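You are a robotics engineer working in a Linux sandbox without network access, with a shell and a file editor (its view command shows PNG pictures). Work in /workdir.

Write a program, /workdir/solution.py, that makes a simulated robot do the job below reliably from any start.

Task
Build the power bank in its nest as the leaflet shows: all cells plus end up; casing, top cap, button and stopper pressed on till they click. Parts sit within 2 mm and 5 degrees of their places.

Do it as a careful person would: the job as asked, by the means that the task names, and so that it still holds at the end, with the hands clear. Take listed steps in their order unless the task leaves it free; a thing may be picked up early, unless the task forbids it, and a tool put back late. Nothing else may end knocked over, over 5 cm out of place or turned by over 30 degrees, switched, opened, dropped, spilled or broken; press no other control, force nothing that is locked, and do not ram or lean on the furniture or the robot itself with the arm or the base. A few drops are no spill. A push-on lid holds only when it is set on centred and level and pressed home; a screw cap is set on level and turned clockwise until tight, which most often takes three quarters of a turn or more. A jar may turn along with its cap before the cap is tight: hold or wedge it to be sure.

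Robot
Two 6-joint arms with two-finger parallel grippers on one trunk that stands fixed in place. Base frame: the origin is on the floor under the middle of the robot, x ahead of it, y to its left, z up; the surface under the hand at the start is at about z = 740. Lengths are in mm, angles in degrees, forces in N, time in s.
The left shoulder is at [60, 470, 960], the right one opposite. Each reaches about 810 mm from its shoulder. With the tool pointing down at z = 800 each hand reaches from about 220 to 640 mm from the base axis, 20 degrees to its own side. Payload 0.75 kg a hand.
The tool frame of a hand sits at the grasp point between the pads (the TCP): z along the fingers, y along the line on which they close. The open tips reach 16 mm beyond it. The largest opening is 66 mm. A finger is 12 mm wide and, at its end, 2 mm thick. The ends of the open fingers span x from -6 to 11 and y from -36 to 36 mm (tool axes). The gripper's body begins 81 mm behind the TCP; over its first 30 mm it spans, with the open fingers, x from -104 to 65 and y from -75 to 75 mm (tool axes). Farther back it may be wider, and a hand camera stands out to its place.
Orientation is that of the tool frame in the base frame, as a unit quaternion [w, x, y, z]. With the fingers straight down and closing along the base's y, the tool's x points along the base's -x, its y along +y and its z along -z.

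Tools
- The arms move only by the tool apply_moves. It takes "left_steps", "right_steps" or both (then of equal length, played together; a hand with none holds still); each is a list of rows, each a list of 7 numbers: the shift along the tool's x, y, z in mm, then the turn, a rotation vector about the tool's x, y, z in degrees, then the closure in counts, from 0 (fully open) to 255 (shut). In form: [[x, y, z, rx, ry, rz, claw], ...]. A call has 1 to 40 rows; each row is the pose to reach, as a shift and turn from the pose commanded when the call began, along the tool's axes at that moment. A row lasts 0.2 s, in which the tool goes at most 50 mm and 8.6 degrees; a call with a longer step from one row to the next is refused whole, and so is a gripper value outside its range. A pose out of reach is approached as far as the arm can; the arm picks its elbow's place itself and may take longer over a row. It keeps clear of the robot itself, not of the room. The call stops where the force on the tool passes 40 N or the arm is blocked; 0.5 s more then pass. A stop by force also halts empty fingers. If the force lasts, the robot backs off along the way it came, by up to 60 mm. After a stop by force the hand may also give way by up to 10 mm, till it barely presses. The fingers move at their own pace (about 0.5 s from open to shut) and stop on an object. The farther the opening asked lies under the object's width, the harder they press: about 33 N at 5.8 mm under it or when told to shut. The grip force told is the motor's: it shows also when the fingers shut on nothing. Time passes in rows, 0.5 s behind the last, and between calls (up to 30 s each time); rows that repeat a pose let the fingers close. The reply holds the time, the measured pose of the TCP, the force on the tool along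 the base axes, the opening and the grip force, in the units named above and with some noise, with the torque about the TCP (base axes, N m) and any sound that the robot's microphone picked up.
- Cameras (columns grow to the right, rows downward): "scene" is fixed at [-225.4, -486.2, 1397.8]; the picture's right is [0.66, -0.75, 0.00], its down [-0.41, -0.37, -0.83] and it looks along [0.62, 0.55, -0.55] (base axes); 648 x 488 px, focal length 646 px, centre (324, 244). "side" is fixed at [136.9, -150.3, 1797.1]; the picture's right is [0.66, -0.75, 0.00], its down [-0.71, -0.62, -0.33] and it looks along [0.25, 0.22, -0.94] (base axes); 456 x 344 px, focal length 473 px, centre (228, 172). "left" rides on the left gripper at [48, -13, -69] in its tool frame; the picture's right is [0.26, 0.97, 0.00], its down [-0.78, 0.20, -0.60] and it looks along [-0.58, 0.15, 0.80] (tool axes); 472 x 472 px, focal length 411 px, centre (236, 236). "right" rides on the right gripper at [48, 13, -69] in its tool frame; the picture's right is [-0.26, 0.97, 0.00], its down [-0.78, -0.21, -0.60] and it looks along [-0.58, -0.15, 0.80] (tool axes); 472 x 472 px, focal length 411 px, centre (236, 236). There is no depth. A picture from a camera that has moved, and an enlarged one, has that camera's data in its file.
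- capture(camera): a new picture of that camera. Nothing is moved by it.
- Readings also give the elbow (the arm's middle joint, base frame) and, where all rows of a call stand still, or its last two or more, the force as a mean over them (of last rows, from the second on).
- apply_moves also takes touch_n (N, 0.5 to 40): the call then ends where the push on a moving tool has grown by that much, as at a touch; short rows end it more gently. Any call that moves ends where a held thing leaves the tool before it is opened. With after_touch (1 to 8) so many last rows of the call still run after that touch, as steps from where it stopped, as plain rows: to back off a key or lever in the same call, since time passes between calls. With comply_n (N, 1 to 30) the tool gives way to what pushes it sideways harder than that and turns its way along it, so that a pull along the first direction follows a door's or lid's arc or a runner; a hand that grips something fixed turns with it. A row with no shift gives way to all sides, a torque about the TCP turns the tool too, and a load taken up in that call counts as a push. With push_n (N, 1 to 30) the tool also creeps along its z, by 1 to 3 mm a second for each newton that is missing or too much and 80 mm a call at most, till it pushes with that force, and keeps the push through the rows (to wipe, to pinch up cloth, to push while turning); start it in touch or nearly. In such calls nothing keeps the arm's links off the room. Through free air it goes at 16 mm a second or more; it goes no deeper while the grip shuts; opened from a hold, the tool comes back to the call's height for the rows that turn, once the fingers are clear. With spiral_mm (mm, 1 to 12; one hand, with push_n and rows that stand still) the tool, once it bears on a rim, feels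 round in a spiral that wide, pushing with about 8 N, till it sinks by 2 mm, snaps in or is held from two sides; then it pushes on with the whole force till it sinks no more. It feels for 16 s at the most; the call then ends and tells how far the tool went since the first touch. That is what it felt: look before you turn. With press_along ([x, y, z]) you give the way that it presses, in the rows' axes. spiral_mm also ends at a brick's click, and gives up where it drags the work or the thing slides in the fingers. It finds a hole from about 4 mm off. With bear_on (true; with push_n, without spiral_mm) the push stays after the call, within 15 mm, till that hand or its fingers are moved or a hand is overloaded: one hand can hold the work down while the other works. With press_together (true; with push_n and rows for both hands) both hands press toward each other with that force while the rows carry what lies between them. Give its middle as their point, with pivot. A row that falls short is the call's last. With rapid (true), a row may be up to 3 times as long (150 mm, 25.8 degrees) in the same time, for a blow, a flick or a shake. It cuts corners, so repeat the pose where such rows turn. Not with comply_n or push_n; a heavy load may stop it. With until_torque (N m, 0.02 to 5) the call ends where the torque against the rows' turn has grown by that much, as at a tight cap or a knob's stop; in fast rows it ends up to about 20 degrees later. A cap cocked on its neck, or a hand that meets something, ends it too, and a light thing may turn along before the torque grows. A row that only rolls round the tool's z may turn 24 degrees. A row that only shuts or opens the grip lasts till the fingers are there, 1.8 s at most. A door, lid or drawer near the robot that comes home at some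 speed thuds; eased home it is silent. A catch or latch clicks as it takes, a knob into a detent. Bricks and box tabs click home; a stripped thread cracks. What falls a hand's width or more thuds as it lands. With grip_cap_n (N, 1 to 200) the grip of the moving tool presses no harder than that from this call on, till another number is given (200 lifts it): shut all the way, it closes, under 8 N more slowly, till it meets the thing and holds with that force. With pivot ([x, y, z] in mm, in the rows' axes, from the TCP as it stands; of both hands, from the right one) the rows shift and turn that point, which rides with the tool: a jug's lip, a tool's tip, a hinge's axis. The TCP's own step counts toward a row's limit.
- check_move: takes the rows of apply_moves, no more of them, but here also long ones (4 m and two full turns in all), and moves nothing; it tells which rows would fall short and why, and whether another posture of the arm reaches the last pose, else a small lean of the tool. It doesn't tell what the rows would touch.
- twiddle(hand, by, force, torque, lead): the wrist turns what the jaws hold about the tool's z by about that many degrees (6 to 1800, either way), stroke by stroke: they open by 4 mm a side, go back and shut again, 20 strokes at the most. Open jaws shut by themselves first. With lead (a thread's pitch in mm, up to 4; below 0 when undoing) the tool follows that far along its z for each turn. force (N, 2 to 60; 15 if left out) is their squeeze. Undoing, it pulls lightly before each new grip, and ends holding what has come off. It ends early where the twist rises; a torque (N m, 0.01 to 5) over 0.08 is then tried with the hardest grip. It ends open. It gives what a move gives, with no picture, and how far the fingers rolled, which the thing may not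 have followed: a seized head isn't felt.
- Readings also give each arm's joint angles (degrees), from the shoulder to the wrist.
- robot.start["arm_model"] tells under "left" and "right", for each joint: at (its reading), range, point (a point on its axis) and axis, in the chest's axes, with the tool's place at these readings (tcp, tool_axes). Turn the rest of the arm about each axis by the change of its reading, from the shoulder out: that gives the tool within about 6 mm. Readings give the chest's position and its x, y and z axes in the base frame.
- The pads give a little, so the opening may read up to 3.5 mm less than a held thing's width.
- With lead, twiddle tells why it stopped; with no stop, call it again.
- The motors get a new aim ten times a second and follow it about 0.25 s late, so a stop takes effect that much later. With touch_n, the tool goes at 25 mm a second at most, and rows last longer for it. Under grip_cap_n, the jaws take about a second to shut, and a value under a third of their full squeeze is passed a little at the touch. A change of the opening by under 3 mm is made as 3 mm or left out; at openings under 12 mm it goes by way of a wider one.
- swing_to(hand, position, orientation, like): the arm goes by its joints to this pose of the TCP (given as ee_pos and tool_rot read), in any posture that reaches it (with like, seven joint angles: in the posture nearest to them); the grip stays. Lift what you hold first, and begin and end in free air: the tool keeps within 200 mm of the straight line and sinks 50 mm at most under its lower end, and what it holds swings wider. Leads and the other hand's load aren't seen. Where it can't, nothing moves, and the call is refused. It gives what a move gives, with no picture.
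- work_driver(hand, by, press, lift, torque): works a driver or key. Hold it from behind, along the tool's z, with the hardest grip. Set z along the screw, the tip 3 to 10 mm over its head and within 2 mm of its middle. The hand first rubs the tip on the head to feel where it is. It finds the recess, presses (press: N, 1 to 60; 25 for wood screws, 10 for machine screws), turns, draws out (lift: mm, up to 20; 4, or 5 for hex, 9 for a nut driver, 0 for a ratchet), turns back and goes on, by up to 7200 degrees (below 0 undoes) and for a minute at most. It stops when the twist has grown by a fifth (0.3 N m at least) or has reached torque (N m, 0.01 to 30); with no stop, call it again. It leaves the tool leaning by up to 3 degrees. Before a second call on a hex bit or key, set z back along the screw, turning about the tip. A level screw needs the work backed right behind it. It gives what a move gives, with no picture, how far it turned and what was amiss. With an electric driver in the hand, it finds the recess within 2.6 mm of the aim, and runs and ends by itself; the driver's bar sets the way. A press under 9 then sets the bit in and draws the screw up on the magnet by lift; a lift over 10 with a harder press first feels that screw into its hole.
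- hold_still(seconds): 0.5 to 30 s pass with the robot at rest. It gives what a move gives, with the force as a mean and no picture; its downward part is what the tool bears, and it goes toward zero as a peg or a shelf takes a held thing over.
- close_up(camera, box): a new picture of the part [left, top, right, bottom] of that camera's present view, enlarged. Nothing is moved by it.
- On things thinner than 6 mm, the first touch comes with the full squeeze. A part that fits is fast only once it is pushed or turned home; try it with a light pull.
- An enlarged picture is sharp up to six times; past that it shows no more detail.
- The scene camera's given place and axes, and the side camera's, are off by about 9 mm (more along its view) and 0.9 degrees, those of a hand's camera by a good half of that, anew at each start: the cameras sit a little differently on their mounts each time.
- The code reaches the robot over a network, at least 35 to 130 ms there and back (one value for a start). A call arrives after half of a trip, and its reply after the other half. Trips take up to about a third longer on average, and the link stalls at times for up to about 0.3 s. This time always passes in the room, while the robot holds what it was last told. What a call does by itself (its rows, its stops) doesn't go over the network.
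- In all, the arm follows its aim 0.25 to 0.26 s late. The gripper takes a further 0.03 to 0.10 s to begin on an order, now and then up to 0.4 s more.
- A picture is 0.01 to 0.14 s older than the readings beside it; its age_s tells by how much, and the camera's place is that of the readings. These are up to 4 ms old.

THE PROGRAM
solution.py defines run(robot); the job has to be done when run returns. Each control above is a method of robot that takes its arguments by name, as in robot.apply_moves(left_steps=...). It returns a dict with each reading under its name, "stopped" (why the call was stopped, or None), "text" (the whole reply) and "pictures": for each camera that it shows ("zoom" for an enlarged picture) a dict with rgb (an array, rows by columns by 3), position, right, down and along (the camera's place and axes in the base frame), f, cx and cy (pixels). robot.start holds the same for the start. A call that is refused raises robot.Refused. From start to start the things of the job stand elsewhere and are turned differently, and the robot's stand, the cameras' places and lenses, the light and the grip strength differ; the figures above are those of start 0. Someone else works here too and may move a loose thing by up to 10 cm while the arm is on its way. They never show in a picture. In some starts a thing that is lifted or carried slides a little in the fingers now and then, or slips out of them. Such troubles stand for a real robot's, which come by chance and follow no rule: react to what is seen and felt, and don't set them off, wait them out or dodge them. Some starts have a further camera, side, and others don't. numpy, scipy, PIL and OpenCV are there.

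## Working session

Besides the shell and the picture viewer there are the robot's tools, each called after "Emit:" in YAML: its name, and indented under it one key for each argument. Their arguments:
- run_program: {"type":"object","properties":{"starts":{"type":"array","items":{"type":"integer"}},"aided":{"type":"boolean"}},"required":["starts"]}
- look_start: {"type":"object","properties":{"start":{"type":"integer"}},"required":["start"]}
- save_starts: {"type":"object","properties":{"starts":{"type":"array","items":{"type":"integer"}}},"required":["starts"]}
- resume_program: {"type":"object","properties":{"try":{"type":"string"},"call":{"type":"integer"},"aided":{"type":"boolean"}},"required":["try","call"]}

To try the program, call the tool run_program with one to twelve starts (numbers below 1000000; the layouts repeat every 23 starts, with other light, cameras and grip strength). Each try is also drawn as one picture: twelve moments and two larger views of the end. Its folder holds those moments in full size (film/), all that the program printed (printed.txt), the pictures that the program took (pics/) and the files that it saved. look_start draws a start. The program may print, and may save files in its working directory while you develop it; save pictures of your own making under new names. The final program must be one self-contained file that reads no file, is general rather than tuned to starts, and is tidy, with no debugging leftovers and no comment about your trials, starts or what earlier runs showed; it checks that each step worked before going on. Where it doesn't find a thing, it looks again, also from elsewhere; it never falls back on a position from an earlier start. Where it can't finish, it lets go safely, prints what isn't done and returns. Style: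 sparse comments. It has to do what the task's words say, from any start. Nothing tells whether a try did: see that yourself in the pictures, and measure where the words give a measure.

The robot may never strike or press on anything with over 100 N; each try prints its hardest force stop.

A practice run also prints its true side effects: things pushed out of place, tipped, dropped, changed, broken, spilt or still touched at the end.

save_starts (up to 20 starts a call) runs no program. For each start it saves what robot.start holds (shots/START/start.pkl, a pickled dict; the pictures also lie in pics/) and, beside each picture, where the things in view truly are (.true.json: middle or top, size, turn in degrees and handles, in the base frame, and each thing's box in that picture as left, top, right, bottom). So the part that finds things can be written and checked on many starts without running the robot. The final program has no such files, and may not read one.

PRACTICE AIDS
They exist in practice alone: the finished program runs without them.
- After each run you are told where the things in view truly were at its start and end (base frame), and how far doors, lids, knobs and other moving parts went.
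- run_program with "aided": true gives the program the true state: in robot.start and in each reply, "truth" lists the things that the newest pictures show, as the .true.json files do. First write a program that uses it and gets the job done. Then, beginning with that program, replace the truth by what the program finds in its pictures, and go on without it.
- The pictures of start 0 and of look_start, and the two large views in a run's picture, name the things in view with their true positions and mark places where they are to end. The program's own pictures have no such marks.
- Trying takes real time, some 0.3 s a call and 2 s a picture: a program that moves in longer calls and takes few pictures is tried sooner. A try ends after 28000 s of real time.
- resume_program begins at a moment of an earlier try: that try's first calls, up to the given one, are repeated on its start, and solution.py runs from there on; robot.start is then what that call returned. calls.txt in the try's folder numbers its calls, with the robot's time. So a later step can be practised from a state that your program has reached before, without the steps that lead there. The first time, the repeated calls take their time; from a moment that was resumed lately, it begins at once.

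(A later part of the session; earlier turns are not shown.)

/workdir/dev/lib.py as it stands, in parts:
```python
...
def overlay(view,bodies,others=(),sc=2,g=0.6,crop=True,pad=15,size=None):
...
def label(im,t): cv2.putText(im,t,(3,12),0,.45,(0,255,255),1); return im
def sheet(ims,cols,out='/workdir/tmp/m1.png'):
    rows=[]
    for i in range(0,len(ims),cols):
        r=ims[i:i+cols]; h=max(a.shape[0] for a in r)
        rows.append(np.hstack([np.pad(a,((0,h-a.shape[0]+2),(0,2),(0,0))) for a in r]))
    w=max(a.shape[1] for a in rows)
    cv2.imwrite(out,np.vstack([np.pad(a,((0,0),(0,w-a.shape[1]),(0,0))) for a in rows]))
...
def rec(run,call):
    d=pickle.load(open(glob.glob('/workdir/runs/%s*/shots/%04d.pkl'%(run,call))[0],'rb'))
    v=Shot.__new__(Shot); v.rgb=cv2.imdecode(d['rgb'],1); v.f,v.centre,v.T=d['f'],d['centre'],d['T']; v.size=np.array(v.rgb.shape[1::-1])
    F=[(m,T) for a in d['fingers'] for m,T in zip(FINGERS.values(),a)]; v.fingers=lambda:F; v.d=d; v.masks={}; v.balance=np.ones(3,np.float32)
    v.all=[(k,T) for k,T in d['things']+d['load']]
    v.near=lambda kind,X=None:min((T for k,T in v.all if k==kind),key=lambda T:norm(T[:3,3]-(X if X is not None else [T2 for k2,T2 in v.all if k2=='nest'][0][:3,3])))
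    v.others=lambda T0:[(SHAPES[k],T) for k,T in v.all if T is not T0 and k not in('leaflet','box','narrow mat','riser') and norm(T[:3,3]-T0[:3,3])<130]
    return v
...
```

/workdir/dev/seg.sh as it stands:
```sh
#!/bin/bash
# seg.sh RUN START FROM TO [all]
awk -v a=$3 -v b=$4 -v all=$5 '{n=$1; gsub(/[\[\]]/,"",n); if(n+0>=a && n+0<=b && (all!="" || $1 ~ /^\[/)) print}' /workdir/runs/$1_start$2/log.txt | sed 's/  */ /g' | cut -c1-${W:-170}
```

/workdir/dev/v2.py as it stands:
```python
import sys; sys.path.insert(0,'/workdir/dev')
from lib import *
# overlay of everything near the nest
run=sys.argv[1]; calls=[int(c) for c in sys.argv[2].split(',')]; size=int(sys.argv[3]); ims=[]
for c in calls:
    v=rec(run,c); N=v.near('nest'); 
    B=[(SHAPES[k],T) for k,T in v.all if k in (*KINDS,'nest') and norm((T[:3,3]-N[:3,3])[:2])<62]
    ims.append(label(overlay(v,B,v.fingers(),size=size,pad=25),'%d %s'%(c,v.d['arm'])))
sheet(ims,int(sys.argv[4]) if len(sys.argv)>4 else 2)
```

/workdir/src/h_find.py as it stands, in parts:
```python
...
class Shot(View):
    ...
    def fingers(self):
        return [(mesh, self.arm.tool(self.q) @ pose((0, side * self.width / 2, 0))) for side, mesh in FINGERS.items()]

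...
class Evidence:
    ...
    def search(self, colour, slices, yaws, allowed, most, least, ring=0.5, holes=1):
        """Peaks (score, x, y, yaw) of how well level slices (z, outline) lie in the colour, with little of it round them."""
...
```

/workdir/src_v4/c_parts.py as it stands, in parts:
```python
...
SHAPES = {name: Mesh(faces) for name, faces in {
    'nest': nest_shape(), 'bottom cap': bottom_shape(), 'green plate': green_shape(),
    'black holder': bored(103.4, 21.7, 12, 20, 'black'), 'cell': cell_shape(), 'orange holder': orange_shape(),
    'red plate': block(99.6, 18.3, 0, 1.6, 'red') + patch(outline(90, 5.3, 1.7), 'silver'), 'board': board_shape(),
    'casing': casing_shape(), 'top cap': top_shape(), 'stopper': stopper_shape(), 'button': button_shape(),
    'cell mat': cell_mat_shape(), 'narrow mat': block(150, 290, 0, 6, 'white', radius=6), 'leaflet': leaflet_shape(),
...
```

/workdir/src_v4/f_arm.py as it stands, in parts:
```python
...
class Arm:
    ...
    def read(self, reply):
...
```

```bash
cd /workdir; cat dev/v.py; cat > tmp/t.py <<'E'
exec(open('/workdir/dev/lib.py').read())
ims=[]
for c in (515,516,519,520):
    v=rec('034_start4',c); R=v.near('red plate'); O=v.near('orange holder')
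    print(c,[(t['name'],t['centre'],t['yaw'],t['tilt']) for t in v.d['truth'] if t['name'][:3] in('red','ora')], O[:3,3], R[:3,3])
    ims.append(label(overlay(v,[(SHAPES['red plate'],R),(SHAPES['orange holder'],O)],v.fingers(),size=820,pad=10),str(c)))
sheet(ims,2)
E
OMP_NUM_THREADS=1 timeout 100 python3 tmp/t.py | cut -c1-250
```

```text
import sys; sys.path.insert(0,'/workdir/dev')
from lib import *
run=sys.argv[1]; kinds=sys.argv[2].split(','); calls=[int(c) for c in sys.argv[3].split(',')]; size=int(sys.argv[4]) if len(sys.argv)>4 else 480
ims=[]
for c in calls:
    v=rec(run,c); B=[(SHAPES[k],v.near(k)) for k in kinds]
    O=[(SHAPES[k],T) for k,T in v.all if k not in('leaflet','box','narrow mat','riser') and all(T is not b[1] for b in B) and norm(T[:3,3]-B[0][1][:3,3])<130]+v.fingers()
    ims.append(label(overlay(v,B,O,size=size,pad=25),'%d %s'%(c,v.d['arm'])))
sheet(ims,int(sys.argv[5]) if len(sys.argv)>5 else 2)
515 [('orange cell holder', [490.0, 76.0, 820.0], 90.0, 3), ('red contact plate', [491.0, 76.0, 828.0], -90.0, 0)] [490.41  75.28 811.77] [489.87  75.4  827.55]
516 [('orange cell holder', [490.0, 76.0, 820.0], 90.0, 3), ('red contact plate', [491.0, 76.0, 828.0], -90.0, 0)] [490.41  75.28 811.77] [489.87  75.4  827.55]
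519 [('orange cell holder', [490.0, 76.0, 819.0], 90.0, 0), ('red contact plate', [491.0, 77.0, 836.0], -90.0, 1)] [489.82  75.1  811.77] [490.12  75.69 835.09]
520 [('orange cell holder', [490.0, 76.0, 819.0], 90.0, 0), ('red contact plate', [491.0, 77.0, 836.0], -90.0, 1)] [489.82  75.1  811.77] [490.12  75.69 835.09]
```

View /workdir/tmp/m1.png

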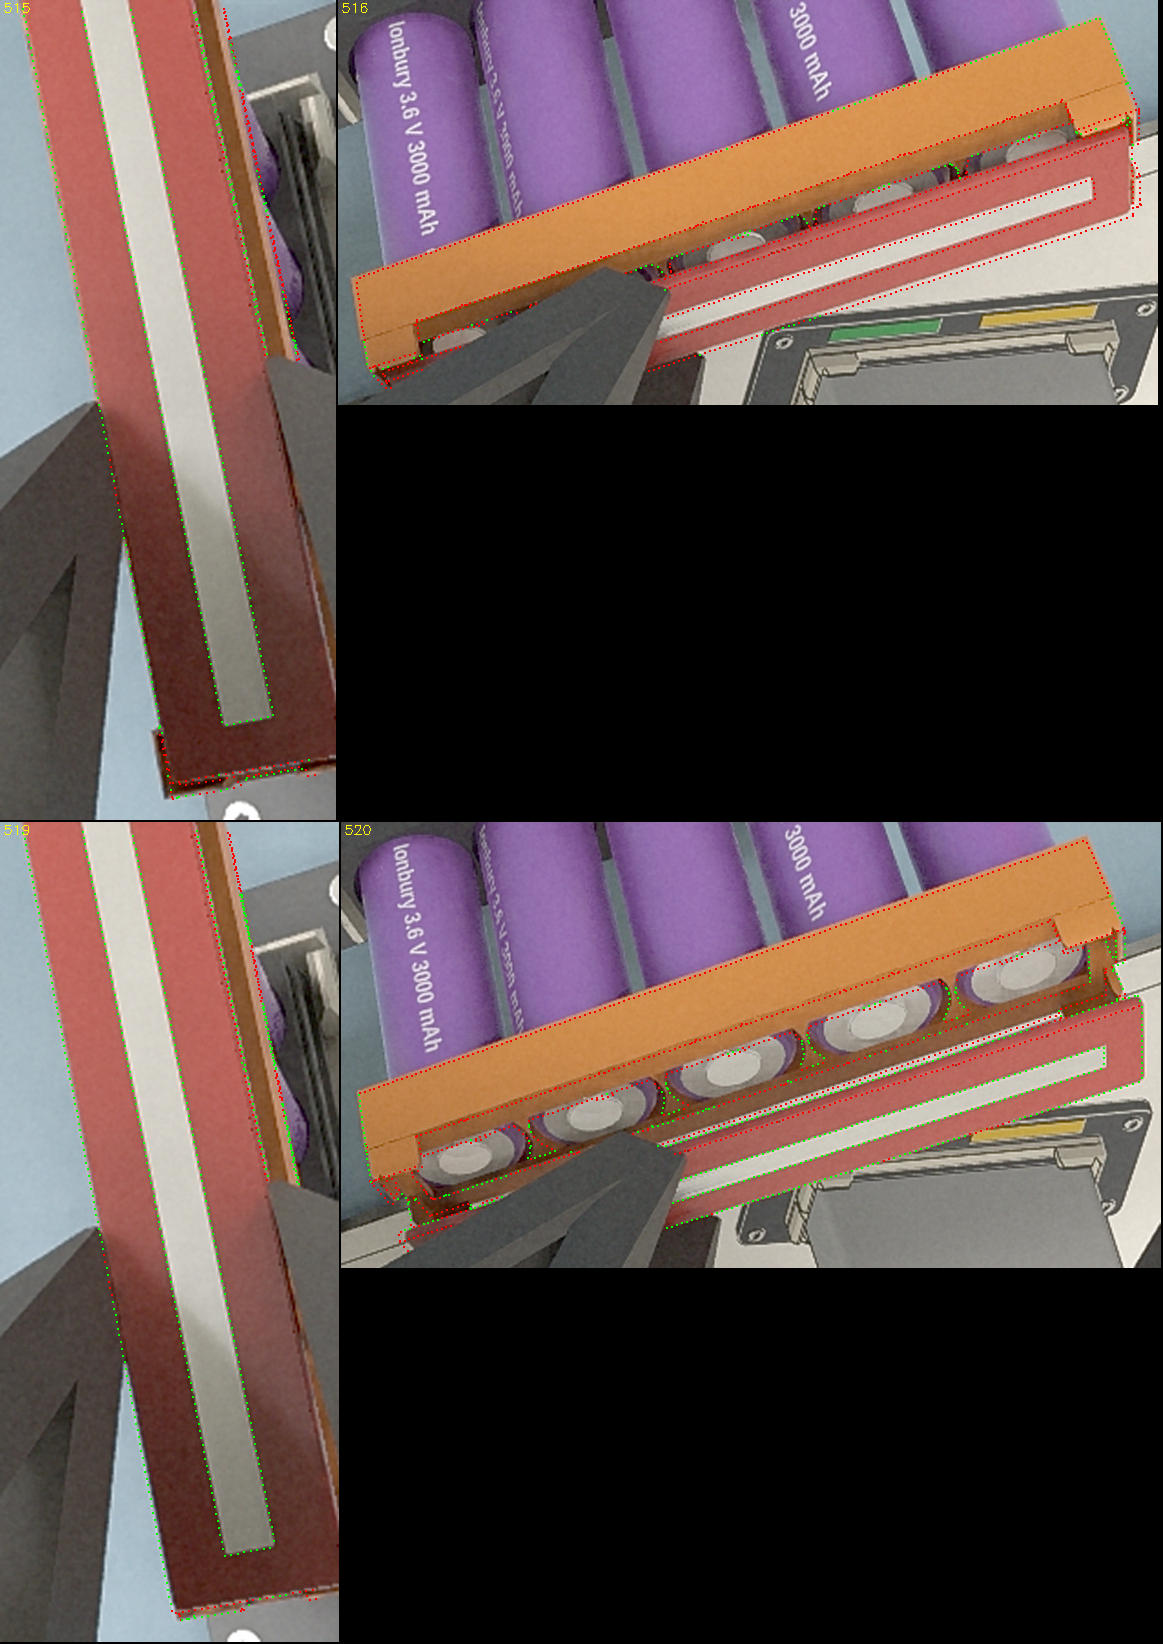

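```bash
cd /workdir; cat > tmp/t.py <<'E'
exec(open('/workdir/dev/lib.py').read())
import re
L=open('/workdir/runs/034_start4/log.txt').read().split('\n')
for i,l in enumerate(L):
    m=re.match(r'\[(\d+)\] (LOOK red|STEER|TROUBLE|ABANDON|PICK|ENTERED|SEEN)',l)
    if m and 470<int(m[1])<762:
        c=int(m[1]); s=''
        if m[2]=='LOOK red':
            v=rec('034_start4',c); s=str([(t['name'][:3],t['centre'][:2],t['yaw'],t['tilt']) for t in v.d['truth'] if t['name'][:3] in('red','ora')]).replace('.0','')
            if float(re.search(r'h \[ *([\d.]+)',l)[1])>7: continue
            s+=' '+L[i-1].split('guide')[1][:45]
        print(re.sub(' +',' ',l)[:110],s)
E
OMP_NUM_THREADS=1 timeout 100 python3 tmp/t.py | cut -c1-230; grep -n "EXTRA" runs/034_start4/log.txt | grep -v "head pan" | cut -c1-250 | head
```

```text
[493] LOOK red plate h [5.1 5.1 5. 5.1] off [[-0.3, -0.3], [1.4, 1.1]] [('ora', [491, 76], 90, 2), ('red', [493, 76], -90, 0)]  [-0.6  0.9  0. ] [-0.1  0.3  0. ] r [-0.3 -0
[501] LOOK red plate h [5.3 5. 5.4 5. ] off [[0.0, 0.1], [0.9, 0.3]] [('ora', [491, 76], 90, 3), ('red', [492, 76], -90, 1)]  [-0.6  1.5  0.2] [-0.1  0.4 -0.1] r [-0.2 -0
[516] LOOK red plate h [5.4 5.2 5.1 4.8] off [[-0.0, -0.1], [-0.5, -0.2]] [('ora', [490, 76], 90, 3), ('red', [491, 76], -90, 0)]  [-0.4  0.8  0.1] [-0.1  0.3 -0.4] r [-0.2 -0
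[526] LOOK red plate h [5.1 5.2 5. 5.1] off [[-0.2, -0.1], [1.4, 0.9]] [('ora', [490, 76], 90, 3), ('red', [493, 77], -91, 0)]  [-1.   1.2  0. ] [-0.2  0.8 -0.4] r [-0.2 -0
[541] LOOK red plate h [5.2 5. 5.2 5. ] off [[0.5, 0.5], [0.9, 0.7]] [('ora', [490, 76], 90, 4), ('red', [492, 76], -91, 1)]  [-0.8  1.1  0.1] [-0.1  0.9 -0.6] r [ 0.  -0
[550] LOOK red plate h [5.6 5.7 5.2 5.2] off [[-1.4, -1.4], [0.8, 0.8]] [('ora', [490, 76], 90, 2), ('red', [491, 77], -91, 1)]  [-0.8  0.3 -0. ] [-0.1  1.3 -0.6] r [-0.1 -0
[564] LOOK red plate h [5.2 5.3 5.7 5.7] off [[-0.7, -0.7], [-1.2, -1.2]] [('ora', [490, 76], 90, 0), ('red', [489, 77], -91, 0)]  [-0.6  0.1 -0.3] [-0.1  0.7 -0.7] r [-0.1 -0
[575] LOOK red plate h [5.2 5.6 4.9 5.2] off [[-0.3, -0.4], [1.8, 2.4]] [('ora', [489, 76], 89, 2), ('red', [493, 76], -91, 1)]  [-0.7 -0.  -0.2] [-0.1  0.7 -0.9] r [-0.3 -0
[580] TROUBLE Trouble('the red plate does not go in') in ['deliver', 'run', 'put_in', 'enter'] 
[591] LOOK red plate h [5.8 5.9 9.1 9.2] off [[0.5, 0.4], [-1.9, -1.5]] [('ora', [489, 76], 90, 0), ('red', [488, 75], -90, 2)]  [-0.6 -0.5  0. ] [ 0.   0.1 -0.4] r [-0.5 -0
[596] LOOK red plate h [5.2 5.3 5.3 5.3] off [[0.2, 0.2], [1.0, 1.2]] [('ora', [489, 76], 89, 2), ('red', [491, 76], -91, 0)]  [-0.5 -0.6 -0.1] [ 0.   0.1 -0.7] r [-0.2 -0
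[609] LOOK red plate h [6.1 6.1 5.4 5.4] off [[-0.8, -0.7], [0.8, 0.1]] [('ora', [489, 76], 90, 1), ('red', [491, 77], -91, 1)]  [-0.5 -0.4 -0.3] [-0.   0.2 -0.5] r [-0.1 -0
[627] LOOK red plate h [5.7 5.6 5.4 5.3] off [[0.7, 0.5], [-1.9, -0.7]] [('ora', [489, 76], 89, 1), ('red', [489, 76], -90, 0)]  [-0.9 -0.3 -0.2] [-0.1  0.2 -0.6] r [-0.2 -0
[635] LOOK red plate h [5.2 5.3 5.4 5.4] off [[-0.3, -0.3], [1.9, 1.6]] [('ora', [489, 76], 90, 2), ('red', [492, 77], -91, 0)]  [-0.7 -0.3 -0.3] [ 0.   0.  -0.5] r [-0.2 -0
[651] LOOK red plate h [4.2 4.4 5.6 5.8] off [[1.1, 1.1], [0.1, -0.1]] [('ora', [490, 76], 89, 1), ('red', [490, 75], -91, 1)]  [-1.1 -0.2 -0.3] [-0.  -0.  -0.7] r [-0.3 -0
[666] STEER miss 2.1 
[679] LOOK red plate h [5.5 5.2 5.7 5.4] off [[0.4, 0.4], [-1.9, -2.1]] [('ora', [490, 77], 90, 1), ('red', [489, 76], -90, 0)]  [-1.6 -0.2 -0.3] [-0.  -0.  -0.4] r [-0.2 -0
[691] LOOK red plate h [5.6 5.9 5.4 5.7] off [[-1.1, -1.2], [1.7, 2.1]] [('ora', [489, 76], 90, 0), ('red', [492, 77], -90, 1)]  [-1.  -0.5 -0.4] [ 0.1 -0.3 -0.4] r [-0.4 -0
[696] TROUBLE Trouble('the red plate does not go in') in ['deliver', 'run', 'put_in', 'enter'] 
[698] ABANDON 
[726] PICK red plate left cost 9.2 last at [26. 0. 0.8] z [-0.09 0. -1. ] 32.3 32.3 
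[755] LOOK red plate h [1. 1.5 1.2 1.7] off [[-0.4, -0.3], [-0.2, -0.7]] [('ora', [489, 77], 90, 0), ('red', [488, 77], -90, 0)]  [-1.2 -1.5 -0. ] [-0.1 -0.2 -0.5] l [-0.4 -0
[755] ENTERED red plate 4.75 [1. 1.5 1.2 1.7] low 1.5 
[760] SEEN red plate z [-0.4 -0.2 0.2 0.4] xy [[-0.4, 0.4], [-0.3, -0.4]] TRUE [489, 76, 823] yaw -90 tilt 0 
[760] PICK board right cost 6.4 last at [-3. 0. 6.1] z [-0.71 0. -0.71] 17.8 17.8 
1072:   891 t1095 l n4 [489.0, 85.2, 837.1] F [5.8, -4.0, 19.2] w 28.0 33.3  EXTRA heard: snap
1130:   936 t1154 r n4 [496.9, 55.9, 863.4] F [0.3, 0.1, 3.5] w 27.8 33.3  EXTRA stopped in row 4 (right hand): the force on the tool passed its limit at 40 N (the readings are from after the stop); the commanded pose is now the measured one
1155:   957 t1185 l n5 [489.0, 84.9, 898.4] F [-1.4, 0.6, -3.3] w 0.0 24.8  EXTRA heard: snap
1197:   991 t1228 l n2 [483.7, 44.3, 860.3] F [-4.2, 3.1, 1.1] w 11.2 33.5  EXTRA heard: snap
1275:   1054 t1324 l n4 [489.5, 108.7, 860.5] F [6.4, -5.0, 17.5] w 8.8 33.3  EXTRA heard: snap
```

```bash
cd /workdir; cat > dev/tries.py <<'E'
import sys,glob,re,collections
R=collections.defaultdict(list)
for d in sorted(glob.glob('/workdir/runs/%s_start*'%sys.argv[1])):
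    L=open(d+'/log.txt').read().split('\n'); n=0; s=d.split('start')[-1]
    for l in L:
        if re.match(r' +\d+ t\d+ . n0 ',l): n+=1
        if 'GRIPPED' in l: n=0
        m=re.match(r'\[\d+\] (ENTERED ([a-z ]+) ([\d.]+)|TROUBLE.*the ([a-z ]+) does not go in)',l)
        if m:
            if m[2]: R[m[2]+' '+m[3]].append(str(n) if n<4 else '%d(s%s)'%(n,s))
            else: R[m[4]+' FAIL'].append(s)
            n=1 if m[2] else 0
for k,v in sorted(R.items()): print(k,' '.join(v))
E
python3 dev/tries.py 034; python3 dev/tries.py 033 | head -20
```

```text
black holder 5.4 1 1 1 2 1 1 1 2 1 2 1 1
board 3.15 1 1 1 2 1 1 2 1 2 1 1
bottom cap 8.7 1 1 1 1 1 1 1 1 1 1 1 1 1
button 4.9 1 1 1 1 1 2 1 1 1 1
casing 13.6 1 1 1 1 1 1 1 1 1 1
casing 7 1 1 1 1 1 1 1 1 1 1
casing 73 2 1 2 1 1 1 1 1 1 1
cell 11.2 1 1 2 1 1 2 2 5(s11) 3 1 2 1 1 1 5(s2) 1 1 2 1 1 1 2 1 1 1 2 1 1 3 1 1 1 2 1 3 1 2 1 1 1 1 2 1 1 1 1 2 1 1 1 3 1 1 1 1 1 1 1 1
cell FAIL 3
green plate 7 1 1 1 2 2 1 1 1 2 2 1 1
orange holder 9.1 1 1 1 1 1 1 1 1 1 2 1
red plate 4.75 3 1 3 2 3 2 1 1 1 1 1
red plate FAIL 4 4
stopper 5.2 2 1 1 1 1 1 1 1 1
top cap 5.2 2 1 1 1 1 2 1 1 1 2
```

```bash
cd /workdir; cat > tmp/t.py <<'E'
import glob,re,collections,numpy as np
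R=collections.defaultdict(list)
for d in sorted(glob.glob('/workdir/runs/034_start*')):
    s=d.split('start')[-1]; kind=None
    if s=='32': continue
    for l in open(d+'/log.txt'):
        m=re.match(r'\[\d+\] PICK ([a-z ]+) (left|right)',l)
        if m: kind=m[1]
        m=re.match(r'\[(\d+)\] stack (\d) s([\d.]+) n(\d+)',l)
        if m and int(m[4])>100: R[kind,m[2]].append((float(m[3]),s,m[1]))
for k,v in sorted(R.items()): print(k,len(v),'median %.2f'%np.median([x[0] for x in v]),sorted(v)[:4])
E
python3 tmp/t.py; cat dev/sim.py; cat dev/ed.py; sed -n 1,200p src/g_calib.py | head -90
```

```text
('black holder', '1') 11 median 0.54 [(0.43, '10', '171'), (0.47, '6', '144'), (0.5, '11', '172'), (0.52, '23', '233')]
('black holder', '2') 39 median 0.42 [(0.28, '4', '195'), (0.3, '30', '184'), (0.3, '4', '202'), (0.3, '8', '204')]
('board', '1') 2 median 0.42 [(0.33, '6', '443'), (0.5, '11', '663')]
('board', '2') 33 median 0.41 [(0.28, '10', '489'), (0.28, '30', '511'), (0.29, '2', '517'), (0.3, '28', '513')]
('bottom cap', '1') 11 median 0.61 [(0.52, '6', '70'), (0.53, '28', '93'), (0.54, '30', '101'), (0.6, '8', '121')]
('bottom cap', '2') 33 median 0.56 [(0.51, '24', '104'), (0.51, '30', '114'), (0.52, '24', '96'), (0.52, '30', '106')]
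('button', '1') 7 median 0.66 [(0.54, '2', '704'), (0.55, '6', '844'), (0.62, '23', '784'), (0.66, '11', '961')]
('button', '2') 25 median 0.70 [(0.26, '24', '662'), (0.39, '10', '692'), (0.45, '4', '990'), (0.59, '24', '656')]
('casing', '1') 5 median 0.08 [(0.03, '6', '600'), (0.06, '6', '553'), (0.08, '6', '648'), (0.1, '6', '506')]
('casing', '2') 31 median 0.41 [(0.21, '6', '701'), (0.3, '4', '879'), (0.32, '10', '563'), (0.32, '28', '563')]
('cell', '1') 47 median 0.50 [(0.1, '28', '364'), (0.16, '2', '342'), (0.2, '23', '394'), (0.22, '2', '314')]
('cell', '2') 184 median 0.45 [(0.08, '11', '448'), (0.09, '11', '518'), (0.13, '28', '325'), (0.14, '3', '447')]
('green plate', '1') 11 median 0.56 [(0.4, '11', '126'), (0.43, '8', '152'), (0.54, '2', '107'), (0.54, '24', '124')]
('green plate', '2') 55 median 0.42 [(0.22, '2', '123'), (0.22, '24', '138'), (0.26, '3', '116'), (0.29, '24', '134')]
('orange holder', '1') 10 median 0.67 [(0.62, '3', '479'), (0.62, '4', '430'), (0.65, '6', '378'), (0.66, '11', '596')]
('orange holder', '2') 32 median 0.60 [(0.45, '2', '423'), (0.47, '23', '480'), (0.47, '30', '444'), (0.48, '4', '446')]
('red plate', '1') 12 median 0.55 [(0.43, '2', '455'), (0.51, '24', '414'), (0.51, '28', '459'), (0.53, '6', '411')]
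('red plate', '2') 80 median 0.41 [(0.21, '23', '525'), (0.25, '4', '530'), (0.25, '4', '545'), (0.26, '4', '497')]
('stopper', '1') 3 median 0.62 [(0.62, '3', '835'), (0.62, '4', '1041'), (0.64, '28', '766')]
('stopper', '2') 20 median 0.72 [(0.63, '6', '895'), (0.65, '11', '1008'), (0.68, '24', '702'), (0.69, '4', '1051')]
('top cap', '2') 36 median 0.57 [(0.25, '28', '629'), (0.41, '28', '654'), (0.42, '28', '625'), (0.46, '28', '648')]
# control-flow / planning test with ideal kinematics and no vision
exec(open('/workdir/dev/lib.py').read())
import traceback
s=int(sys.argv[1]); A,S,T,nest,F,L=layout(s); st=survey(s)[0]
ev=Evidence(S,nest); ev.furniture=[nest]+[f for f in F if f.kind not in('riser','nest')]; AREA=work_area(ev)
class R:
    class Refused(Exception): pass
    def __init__(s):
        s.start=st; s.r=dict(st,text="",left_gripper_force=9,right_gripper_force=9); s.T={}; s.n=0; s.t=0; s.p=0
        for h in('left','right'):
            q=s.r[h+'_tool_rot']; s.T[h]=pose(s.r[h+'_ee_pos'],Rotation.from_quat(q[1:]+q[:1]).as_matrix())
    def put(s,h,T):
        s.T[h]=T; q=Rotation.from_matrix(T[:3,:3]).as_quat(); s.r[h+'_ee_pos']=list(T[:3,3]); s.r[h+'_tool_rot']=[q[3],*q[:3]]
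        j=solve_joints(np.array([60,470 if h=='left' else -470,960.]),T); assert np.isfinite(j).all()
        s.r[h+'_joint angles']=list(np.insert(j*([-1,1,1,-1,1,-1] if h=='left' else 1),2,0))
    def swing_to(s,hand,position,orientation,like): s.put(hand,pose(position,Rotation.from_quat(np.roll(orientation,-1)).as_matrix())); return s.r
    def apply_moves(s,left_steps=None,right_steps=None,**kw):
        s.n+=1; s.r=dict(s.r,stopped=None,time=s.t); s.t+=.5+.2*len(left_steps or right_steps)
        for h,rows in(('left',left_steps),('right',right_steps)):
            if rows is None: continue
            rows=np.array(rows); assert 1<=len(rows)<=40 and np.isfinite(rows).all()
            Ts=np.r_[[np.eye(4)],pose(rows[:,:3],rot(rows[:,3:6]))]; D=inv(Ts[:-1])@Ts[1:]
            assert norm(D[:,:3,3]).max()<=50 and norm(rotvec(D[:,:3,:3])).max()<=8.6
            s.put(h,s.T[h]@Ts[-1]); s.r[h+'_grip_width']=np.interp(rows[-1,6],CLAW_COUNTS[::-1],CLAW_WIDTHS[::-1]) or W[0]
        return s.r
    def capture(s,camera): s.p+=1; return s.r
    def close_up(s,camera,box): s.p+=1; return dict(s.r,pictures={'zoom':s.r['pictures'][camera]})
W=[0]
Arm.lead=lambda s,q,w:q+0; Arm.learn=lambda s,w:0
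def fi(s,views,group,guess,cov,*a,**k): s.T,s.score,s.points=guess,.7,300
def slook(s,shots,guides):
    for a in s.job.arms:
        if a.load: s.job.sight_load(a,shots)
    return np.ones(200)
Stack.look=slook; Rig.land=lambda *a:0
Fit.__init__=fi; plus_sign=lambda *a:1; label_ink=lambda *a:1
def bear(s,arm,T,p,f): s.clicks+=f>=15
Rig.bear=bear; Rig.rub=lambda *a:0
def sv(j):
    if j.nest: raise KeyboardInterrupt('resurvey')
    sh=j.sweep(); j.windows={x.arm:1-x.cover(x.fingers(),margin=4) for x in sh[:2]}; j.nest,j.area,j.loose=nest,AREA,L; j.furniture=[nest]+[f for f in F if f.kind!='nest']; j.fixed=height_map([t.body() for t in j.furniture]); j.fixed[0]=STAND
Table.survey=sv
_e=Table.examine_small
def es(j,t): T=t.T; _e(j,t); t.T=T
Table.examine_small=es; outline_match=lambda *a:1
_p=Builder.pick; out=[]
def pk(j,l):
    W[0]=l.grasp.width; out.append('%s%s%s(%.0f)'%(l.thing.kind[:3]+l.thing.kind[-1],l.arm.name[0].upper(),'' if l.last else '*',l.cost)); _p(j,l)
Builder.pick=pk
_a=Builder.advance
def adv(j):
    try: _a(j)
    except Exception as e:
        out.append('!'+repr(e)+str([f.name for f in traceback.extract_tb(e.__traceback__)][-4:]))
        if not isinstance(e,Trouble): traceback.print_exc(); raise KeyboardInterrupt
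        if sum(o[0]=='!' for o in out)>3: raise KeyboardInterrupt
        raise
Builder.advance=adv
r=R(); t=time.process_time()
try: run(r)
except KeyboardInterrupt as e: out.append('ABORT')
print(s,' '.join(out),'| calls',r.n,'sim %.0f'%r.t,'pics',r.p,'cpu %.0f'%(time.process_time()-t))
def sub(f,a,b):
    f='/workdir/src/'+f if '/' not in f else f
    s=open(f).read(); assert s.count(a)==1,(f,s.count(a),a[:80]); open(f,'w').write(s.replace(a,b))
def cut(f,a,b,new):
    """replace from the start of a up to (not including) b"""
    f='/workdir/src/'+f if '/' not in f else f
    s=open(f).read(); assert s.count(a)==1,(f,s.count(a),a[:80]); i=s.index(a); j=s.index(b,i+1) if b else len(s); open(f,'w').write(s[:i]+new+s[j:])

# ---------------------------------------------------------------- calibrating the arms

MODEL_ERROR = spread(0.3, 0.1)


class Thing:
    """A rigid thing on the table: its pose, and the covariance of that pose."""

    def __init__(self, kind, T, cov=None):
        self.kind, self.mesh, self.T, self.cov = kind, SHAPES[kind], T, cov
        self.step = None  # the step that built it in
        self.examined = self.can_wait = False
        self.polarity = 0.0  # how sure it is that a cell's plus end is where its pose has it

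    def body(self):
        return self.mesh, self.T

    def middle(self):
        return apply(self.T, (self.mesh.lo + self.mesh.hi) / 2)

    def turned(self, R):
        """Its pose after a turn about its own middle."""
        return self.T @ centred(self.mesh) @ pose(R=R) @ inv(centred(self.mesh))


def centred(mesh):
    return pose((mesh.lo + mesh.hi) / 2)


def both(R):
    return np.kron(np.eye(2), R)


class Sighting:
    """A thing's pose as one shot gave it, in the camera's axes."""

    def __init__(self, shot, thing, fit):
        self.shot, self.thing, self.M = shot, thing, inv(shot.T) @ fit.T
        R = both(shot.T[:3, :3])
        self.weight = R.T @ fit.info @ np.linalg.inv(np.eye(6) + MODEL_ERROR @ fit.info) @ R


def calibrate(arms, sightings, anchors):
    """Finds the arms' errors and the poses of the things seen; anchors maps a thing to its prior (pose, covariance)."""
    things = list(anchors)
    size = 36 + 6 * len(things)
    for turn in range(6):
        H, g = np.zeros((size, size)), np.zeros(size)
        H[:36, :36] = np.diag(np.tile(ERROR_SIZES, 2) ** -2.0)
        g[:36] = -H[:36, :36] @ np.concatenate([arm.error for arm in arms])
        for k, thing in enumerate(things):
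            own = slice(36 + 6 * k, 42 + 6 * k)
            H[own, own] = np.linalg.inv(anchors[thing][1])
            g[own] = H[own, own] @ gap(anchors[thing][0], thing.T)
        for s in sightings:
            s.shot.place()
            seen, R = s.shot.T @ s.M, both(s.shot.T[:3, :3])
            r, W = gap(s.thing.T, seen), R @ s.weight @ R.T
            s.misfit = r @ W @ r
            if turn:
                W = W / (1 + s.misfit / (300 / 3 ** min(turn, 3)))
            J = np.c_[s.shot.arm.sway(s.shot.q, seen[:3, 3]), -np.eye(6)]
            at = np.r_[18 * arms.index(s.shot.arm) + np.arange(18), 36 + 6 * things.index(s.thing) + np.arange(6)]
            H[np.ix_(at, at)] += J.T @ W @ J
            g[at] += J.T @ W @ r
        C = np.linalg.inv(H)
        step = C @ g
        for k, arm in enumerate(arms):
            own = slice(18 * k, 18 * k + 18)
            arm.error, arm.doubt = arm.error + step[own], C[own, own]
        for k, thing in enumerate(things):
            own = slice(36 + 6 * k, 42 + 6 * k)
            thing.T, thing.cov = nudged(thing.T, step[own]), C[own, own]


def view_doubt(shot, X):
    """Covariance of where a shot puts a thing at X, from what is unknown about its arm."""
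    J = shot.arm.sway(shot.q, X)
    return J @ shot.arm.doubt @ J.T + MODEL_ERROR
```

```bash
cd /workdir; n=$(grep -m1 "TROUBLE.*black holder" runs/034_start23/log.txt | sed 's/\].*//; s/\[//'); grep TROUBLE runs/034_start23/log.txt | cut -c1-150; dev/seg.sh 034 23 $((n-16)) $n all | cut -c1-150 | head -30; n=$(grep -m1 "TROUBLE.*cell does" runs/034_start3/log.txt | sed 's/\].*//; s/\[//'); dev/seg.sh 034 3 $((n-100)) $((n+20)) | grep -E "LOOK|LOWERED|STEER|TROU|ENTER" | cut -c1-120 | head -40
```

```text
[157] TROUBLE Lost('the black holder is not where it was') in ['pick', 'lose']
[195] TROUBLE Lost('the black holder is not where it was') in ['pick', 'grasp', 'lose']
 141 t229 l n1 [441.0, 83.0, 780.8] F [-0.7, 1.6, -0.2] w 21.7 5.6 
[143] locate green plate s0.51 n890 moved [ 0.1 -0. 0.5 0.1 -0.1 0.1] [438.3 69.6 766.7] yaw 89.8 tilt 9.4 TRUE [440, 75, 767] yaw 91 tilt 9
[143] stack 2 s0.44 n547 guide [-0.2 -0.3 -0.2] [-0.1 -1.1 0.2] l [ 0.1 -0.3 0.1 0.2 0.1 -0. ] r [ 0.2 -1. 0.1 -0. 0.1 -0.1]
[143] LOOK green plate h [3.3 3.2] off [[-0.2, -0.2], [0.4, 0.4]]
 144 t230 l n1 [441.0, 82.7, 781.0] F [-1.6, 2.6, -0.4] w 21.7 5.4 
[146] locate green plate s0.56 n895 moved [-0. -0. -0.1 -0. -0.1 -0. ] [438.4 69.4 766.7] yaw 89.3 tilt 9.1 TRUE [440, 75, 767] yaw 90 tilt 9
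[146] stack 2 s0.45 n541 guide [-0.1 -0.4 -0.2] [-0.1 -1.1 0.2] l [ 0.1 -0.3 0.2 0.2 0.1 -0. ] r [ 0.3 -1. 0.1 -0. 0.1 -0.1]
[146] LOOK green plate h [3.6 3.5] off [[0.1, 0.0], [-0.1, -0.1]]
[146] LOWERED green plate True [3.6 3.5]
[146] ENTERED green plate 7 [3.6 3.5] low 0.0
 147 t231 l n1 [441.1, 82.6, 781.1] F [-0.2, 0.7, -0.1] w 21.7 4.8 
 148 t232 l n1 [440.8, 82.5, 781.3] F [-2.7, 3.7, -1.7] w 35.5 0.0 
 149 t234 l n5 [441.9, 85.3, 821.6] F [1.7, -1.4, -3.2] w 35.5 0.1 
[151] stack 2 s0.51 n713 guide [ 0.1 -0.3 -0.2] [-0.1 -1.2 0.2] l [ 0.2 -0.1 0.2 0.2 0.1 -0. ] r [ 0.3 -1. 0.1 -0. 0.1 -0.1]
[151] SEEN green plate z [-0.1 0.1 0. 0.3] xy [[0.1, -0.1], [0.2, -0.2]] TRUE [440, 75, 755] yaw 90 tilt 0
[151] BUILT green plate 2 sim 234 real 351 cpu 37 mem 254
[151] PICK black holder left cost 4.2 last at [12. 0. 7.4] z [-0.17 0. -0.98] 28.7 35.7
 152 t239 r n20 [256.8, -425.6, 987.7] F [4.4, 1.4, -0.8] w 65.9 0.1 
 153 t241 l n4 [490.2, 119.2, 840.0] F [-1.6, 0.4, -1.9] w 65.5 0.1 
 154 t242 l n0 [490.3, 118.8, 840.4] F [-0.7, -0.4, -0.8] w 65.5 0.1 
[155] locate black holder s0.69 n506 moved [-0.1 0.1 0.7 -0.6 0.3 0.2] [488.7 127.7 746.2] yaw 85.7 tilt 0.8 TRUE [489, 134, 746] yaw -93 tilt 0
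 156 t243 l n6 [492.7, 160.0, 786.2] F [0.8, -1.4, 1.1] w 65.5 0.1 
[157] TROUBLE Lost('the black holder is not where it was') in ['pick', 'lose']
[206] LOOK cell h [31.6] off [[4.6, 4.6], [35.0, 35.0]]
[211] LOOK cell h [20.] off [[-0.4, -0.4], [1.7, 1.7]]
[217] LOOK cell h [10.5] off [[-0.1, -0.1], [-0.0, -0.0]]
[221] LOOK cell h [11.] off [[1.3, 1.3], [-2.4, -2.4]]
[227] LOOK cell h [9.9] off [[-0.2, -0.2], [-0.3, -0.3]]
[231] LOOK cell h [12.7] off [[1.3, 1.3], [-1.2, -1.2]]
[235] LOOK cell h [9.5] off [[-0.1, -0.1], [-0.6, -0.6]]
[239] LOOK cell h [12.4] off [[1.1, 1.1], [-2.3, -2.3]]
[245] LOOK cell h [10.6] off [[-0.0, -0.0], [1.0, 1.0]]
[249] LOOK cell h [16.7] off [[0.3, 0.3], [0.5, 0.5]]
[254] LOOK cell h [10.5] off [[1.2, 1.2], [0.0, 0.0]]
[258] LOOK cell h [11.8] off [[1.8, 1.8], [-2.2, -2.2]]
[265] LOOK cell h [10.9] off [[-1.5, -1.5], [0.8, 0.8]]
[269] LOOK cell h [13.] off [[-0.7, -0.7], [0.4, 0.4]]
[279] LOOK cell h [10.4] off [[-0.1, -0.1], [-1.3, -1.3]]
[283] LOOK cell h [12.9] off [[1.6, 1.6], [-2.8, -2.8]]
[293] LOOK cell h [11.3] off [[0.3, 0.3], [3.0, 3.0]]
[297] LOOK cell h [17.1] off [[-0.1, -0.1], [2.3, 2.3]]
[298] TROUBLE Trouble('the cell does not go in') in ['deliver', 'run', 'put_in', 'enter']
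[304] LOOK cell h [36.8] off [[2.4, 2.4], [36.2, 36.2]]
[309] LOOK cell h [18.8] off [[-0.0, -0.0], [-2.2, -2.2]]
[316] LOWERED cell True [3.3]
[316] ENTERED cell 11.2 [3.3] low 0.0
```

```bash
cd /workdir; dev/seg.sh 034 3 203 236 all | cut -c1-170 | head -50; dev/seg.sh 034 23 178 196 all | cut -c1-150 | head -30; OMP_NUM_THREADS=1 timeout 100 python3 dev/v2.py 034_start3 216,217,226,227 700 2
```

```text
 203 t323 r n40 [484.8, 36.5, 910.3] F [-5.2, -5.5, 0.2] w 16.7 33.0 
 204 t325 r n7 [521.3, 81.0, 848.3] F [-1.1, -0.7, 1.4] w 16.7 32.9 
 205 t326 r n0 [520.9, 81.1, 847.0] F [3.2, 2.7, -0.9] w 16.7 33.1 
[206] locate cell s0.65 n362 moved [-0.2 -0.2 -0.1 -0.1 0.2 0. ] [519.5 84.9 820.4] yaw -105.6 tilt 0.1 TRUE [525, 91, 821] yaw 76 tilt 0
[206] stack 1 s0.56 n296 guide [-0.1 -0.4 -0.1] [0. 0.1 0.1] r [ 0.3 0.3 0.4 -0. -0.1 0. ]
[206] LOOK cell h [31.6] off [[4.6, 4.6], [35.0, 35.0]]
 207 t328 r n4 [486.9, 81.5, 841.5] F [7.2, 7.8, -2.8] w 16.7 33.0 
 208 t329 r n3 [489.1, 84.0, 834.0] F [-7.5, -7.2, 1.6] w 16.7 32.9 
 209 t332 l n14 [303.5, 103.7, 897.9] F [-2.3, 5.1, 0.4] w 65.7 0.1 
[211] locate cell s0.48 n564 moved [-1.1 0.5 0.3 0.6 1. -0. ] [486.9 90. 808.9] yaw -105.7 tilt 0.9 TRUE [492, 96, 809] yaw 76 tilt 1
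[211] stack 2 s0.60 n463 guide [-0.2 -0.2 -0.1] [ 0.1 -0.2 -0.1] r [-0.4 0.8 0.9 -0.1 -0.1 -0.1] l [ 0.1 -0.7 -0. -0.1 -0. 0. ]
[211] LOOK cell h [20.] off [[-0.4, -0.4], [1.7, 1.7]]
[211] poles False 3.2
 212 t334 r n3 [488.4, 85.7, 831.0] F [7.3, 6.9, -3.1] w 16.7 32.9 
 213 t335 r n1 [488.0, 86.1, 828.1] F [-6.5, -6.6, 1.3] w 16.7 33.2 
 214 t336 r n1 [486.9, 86.0, 827.6] F [-4.1, -3.7, -0.7] w 16.7 32.7 
[214] DIP
 215 t337 r n4 [487.2, 85.3, 824.7] F [1.8, 0.3, 2.5] w 16.7 33.2 
[217] locate cell s0.52 n574 moved [-0.2 -0.2 0.1 -0.1 0.2 0. ] [485.2 90.2 799.4] yaw -105.7 tilt 0.6 TRUE [491, 96, 799] yaw 76 tilt 1
[217] stack 2 s0.55 n441 guide [-0.1 0.1 -0.1] [ 0. -0.3 0.1] r [-0.6 0.7 1.1 -0.1 -0.1 -0.1] l [-0. -0.7 0. -0.1 -0. -0. ]
[217] LOOK cell h [10.5] off [[-0.1, -0.1], [-0.0, -0.0]]
 218 t339 r n3 [486.0, 84.5, 825.8] F [1.2, 1.2, -3.6] w 16.7 33.4 
 219 t340 r n0 [485.3, 84.1, 825.3] F [-2.4, -2.6, -0.8] w 16.7 32.7 
[221] locate cell s0.53 n571 moved [ 0.1 0.4 -0.2 0.3 -0.1 -0. ] [483.3 88.9 799.6] yaw -105.4 tilt 1.3 TRUE [488, 95, 800] yaw 77 tilt 1
[221] stack 2 s0.27 n408 guide [-0. -0. -0.1] [ 0. -0.3 0. ] r [-0.8 0.6 1.2 -0.1 -0.1 -0. ] l [-0.1 -0.7 0.1 -0.1 0. -0. ]
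[221] LOOK cell h [11.] off [[1.3, 1.3], [-2.4, -2.4]]
 222 t342 r n4 [486.3, 83.7, 827.6] F [6.9, 7.6, -3.2] w 16.7 33.4 
 223 t343 r n1 [487.8, 84.9, 829.1] F [5.1, 4.6, -1.3] w 16.7 32.6 
 224 t344 r n1 [486.1, 84.1, 827.0] F [-0.7, -0.2, -0.7] w 16.7 33.1 
[224] DIP
 225 t345 r n4 [485.9, 83.9, 824.0] F [1.2, -0.1, 0.7] w 16.7 32.8 
[227] locate cell s0.53 n571 moved [-0.2 -0.6 -0.1 -0.5 0.1 -0. ] [484.3 89.8 798.6] yaw -105.4 tilt 0.7 TRUE [490, 95, 799] yaw 77 tilt 2
[227] stack 2 s0.53 n441 guide [ 0.5 -0.1 -0.2] [ 0. -0.4 -0. ] r [-0.6 0.7 1. -0.1 -0.1 -0. ] l [-0.2 -0.7 0.1 -0.1 0. -0.1]
[227] LOOK cell h [9.9] off [[-0.2, -0.2], [-0.3, -0.3]]
 228 t347 r n3 [484.5, 83.4, 826.6] F [1.7, 2.3, -3.9] w 16.7 33.3 
 229 t348 r n0 [485.3, 83.1, 826.9] F [2.2, 2.7, -0.6] w 16.7 32.9 
[231] locate cell s0.56 n576 moved [-0.1 -0.1 0.1 -0.1 0.1 -0. ] [483.6 88.3 801.5] yaw -105.4 tilt 0.7 TRUE [489, 94, 801] yaw 77 tilt 2
[231] stack 2 s0.49 n419 guide [ 0.5 -0.2 -0.2] [-0. -0.4 0. ] r [-0.5 0.7 1. -0.1 -0.1 -0. ] l [-0.2 -0.7 0.1 -0.1 0. -0.1]
[231] LOOK cell h [12.7] off [[1.3, 1.3], [-1.2, -1.2]]
 232 t349 r n2 [485.7, 84.0, 828.0] F [7.6, 6.7, -3.8] w 16.7 33.1 
[232] DIP
 233 t351 r n4 [484.8, 83.4, 823.3] F [-0.1, 0.7, 1.4] w 16.7 33.4 
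[235] locate cell s0.59 n559 moved [ 1.1 0.1 -0. 0.1 -0.9 -0. ] [483.6 89.2 798.1] yaw -105.4 tilt 1.0 TRUE [488, 95, 798] yaw 77 tilt 2
[235] stack 2 s0.54 n423 guide [ 0.7 -0.4 -0.3] [-0. -0.4 0.1] r [-0.5 0.8 1.1 -0.1 -0.1 -0. ] l [-0.3 -0.8 0.1 -0.1 0. -0.1]
[235] LOOK cell h [9.5] off [[-0.1, -0.1], [-0.6, -0.6]]
 236 t352 r n3 [484.0, 82.9, 826.4] F [0.5, 1.2, -4.1] w 16.7 33.6 
 178 t266 l n7 [272.1, 286.8, 993.3] F [3.0, -3.2, 1.8] w 65.5 0.1 
[180] STOCK 13 red plate [ 453 -151 754] 0; orange holder [304 416 755] 2; cell [ 453 -229 779] 1; cell [356 85 773] 0; black holder [533 64 746] 0; b
[180] PICK black holder left cost 5.0 last at [0. 0. 8.2] z [-0.34 0. -0.94] 40.7 35.7
 181 t278 l n14 [526.9, 59.0, 840.2] F [-8.1, 5.3, 1.0] w 65.5 0.0 
 182 t279 l n0 [527.5, 58.1, 840.6] F [3.4, -3.3, 0.1] w 65.5 0.0 
[183] locate black holder s0.72 n493 moved [ 0.3 -0.4 0. -0.7 -0. 0. ] [533.3 63.9 745.8] yaw 86.4 tilt 0.8 TRUE [535, 71, 746] yaw -93 tilt 0
 184 t281 l n6 [526.9, 90.0, 780.7] F [1.3, -1.8, 1.0] w 65.5 0.1 
 186 t282 l n1 [527.0, 89.7, 780.7] F [-2.8, 1.4, -1.0] w 49.6 0.2 
 187 t284 l n5 [531.9, 80.9, 765.0] F [-6.2, 5.0, 1.8] w 40.7 0.1 
 188 t284 l n1 [532.3, 80.0, 763.6] F [-5.8, 4.0, 2.2] w 40.7 0.0 
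 189 t285 l n1 [532.3, 81.0, 763.2] F [-2.4, 1.6, -1.5] w 40.7 0.1 
 190 t286 l n1 [531.0, 80.7, 762.9] F [0.4, -1.6, -0.6] w 40.7 0.1 
 191 t287 l n1 [531.2, 82.3, 762.4] F [-2.3, 3.1, -1.4] w 40.7 0.1 
 192 t288 l n1 [530.9, 81.9, 762.7] F [3.1, -2.6, -0.8] w 40.7 0.0 
 193 t289 l n1 [531.3, 81.1, 765.7] F [2.8, -3.7, 1.0] w 0.0 21.9 {'grip_cap_n': 200}
 194 t290 l n1 [531.0, 80.6, 765.9] F [0.8, 0.2, 0.7] w 40.9 0.0 
 195 t291 l n6 [525.0, 93.0, 804.2] F [6.9, -5.2, -2.4] w 40.9 0.0 
[195] TROUBLE Lost('the black holder is not where it was') in ['pick', 'grasp', 'lose']
 196 t295 l n15 [246.3, 436.2, 992.2] F [3.1, -1.2, 0.1] w 65.9 0.0 
```

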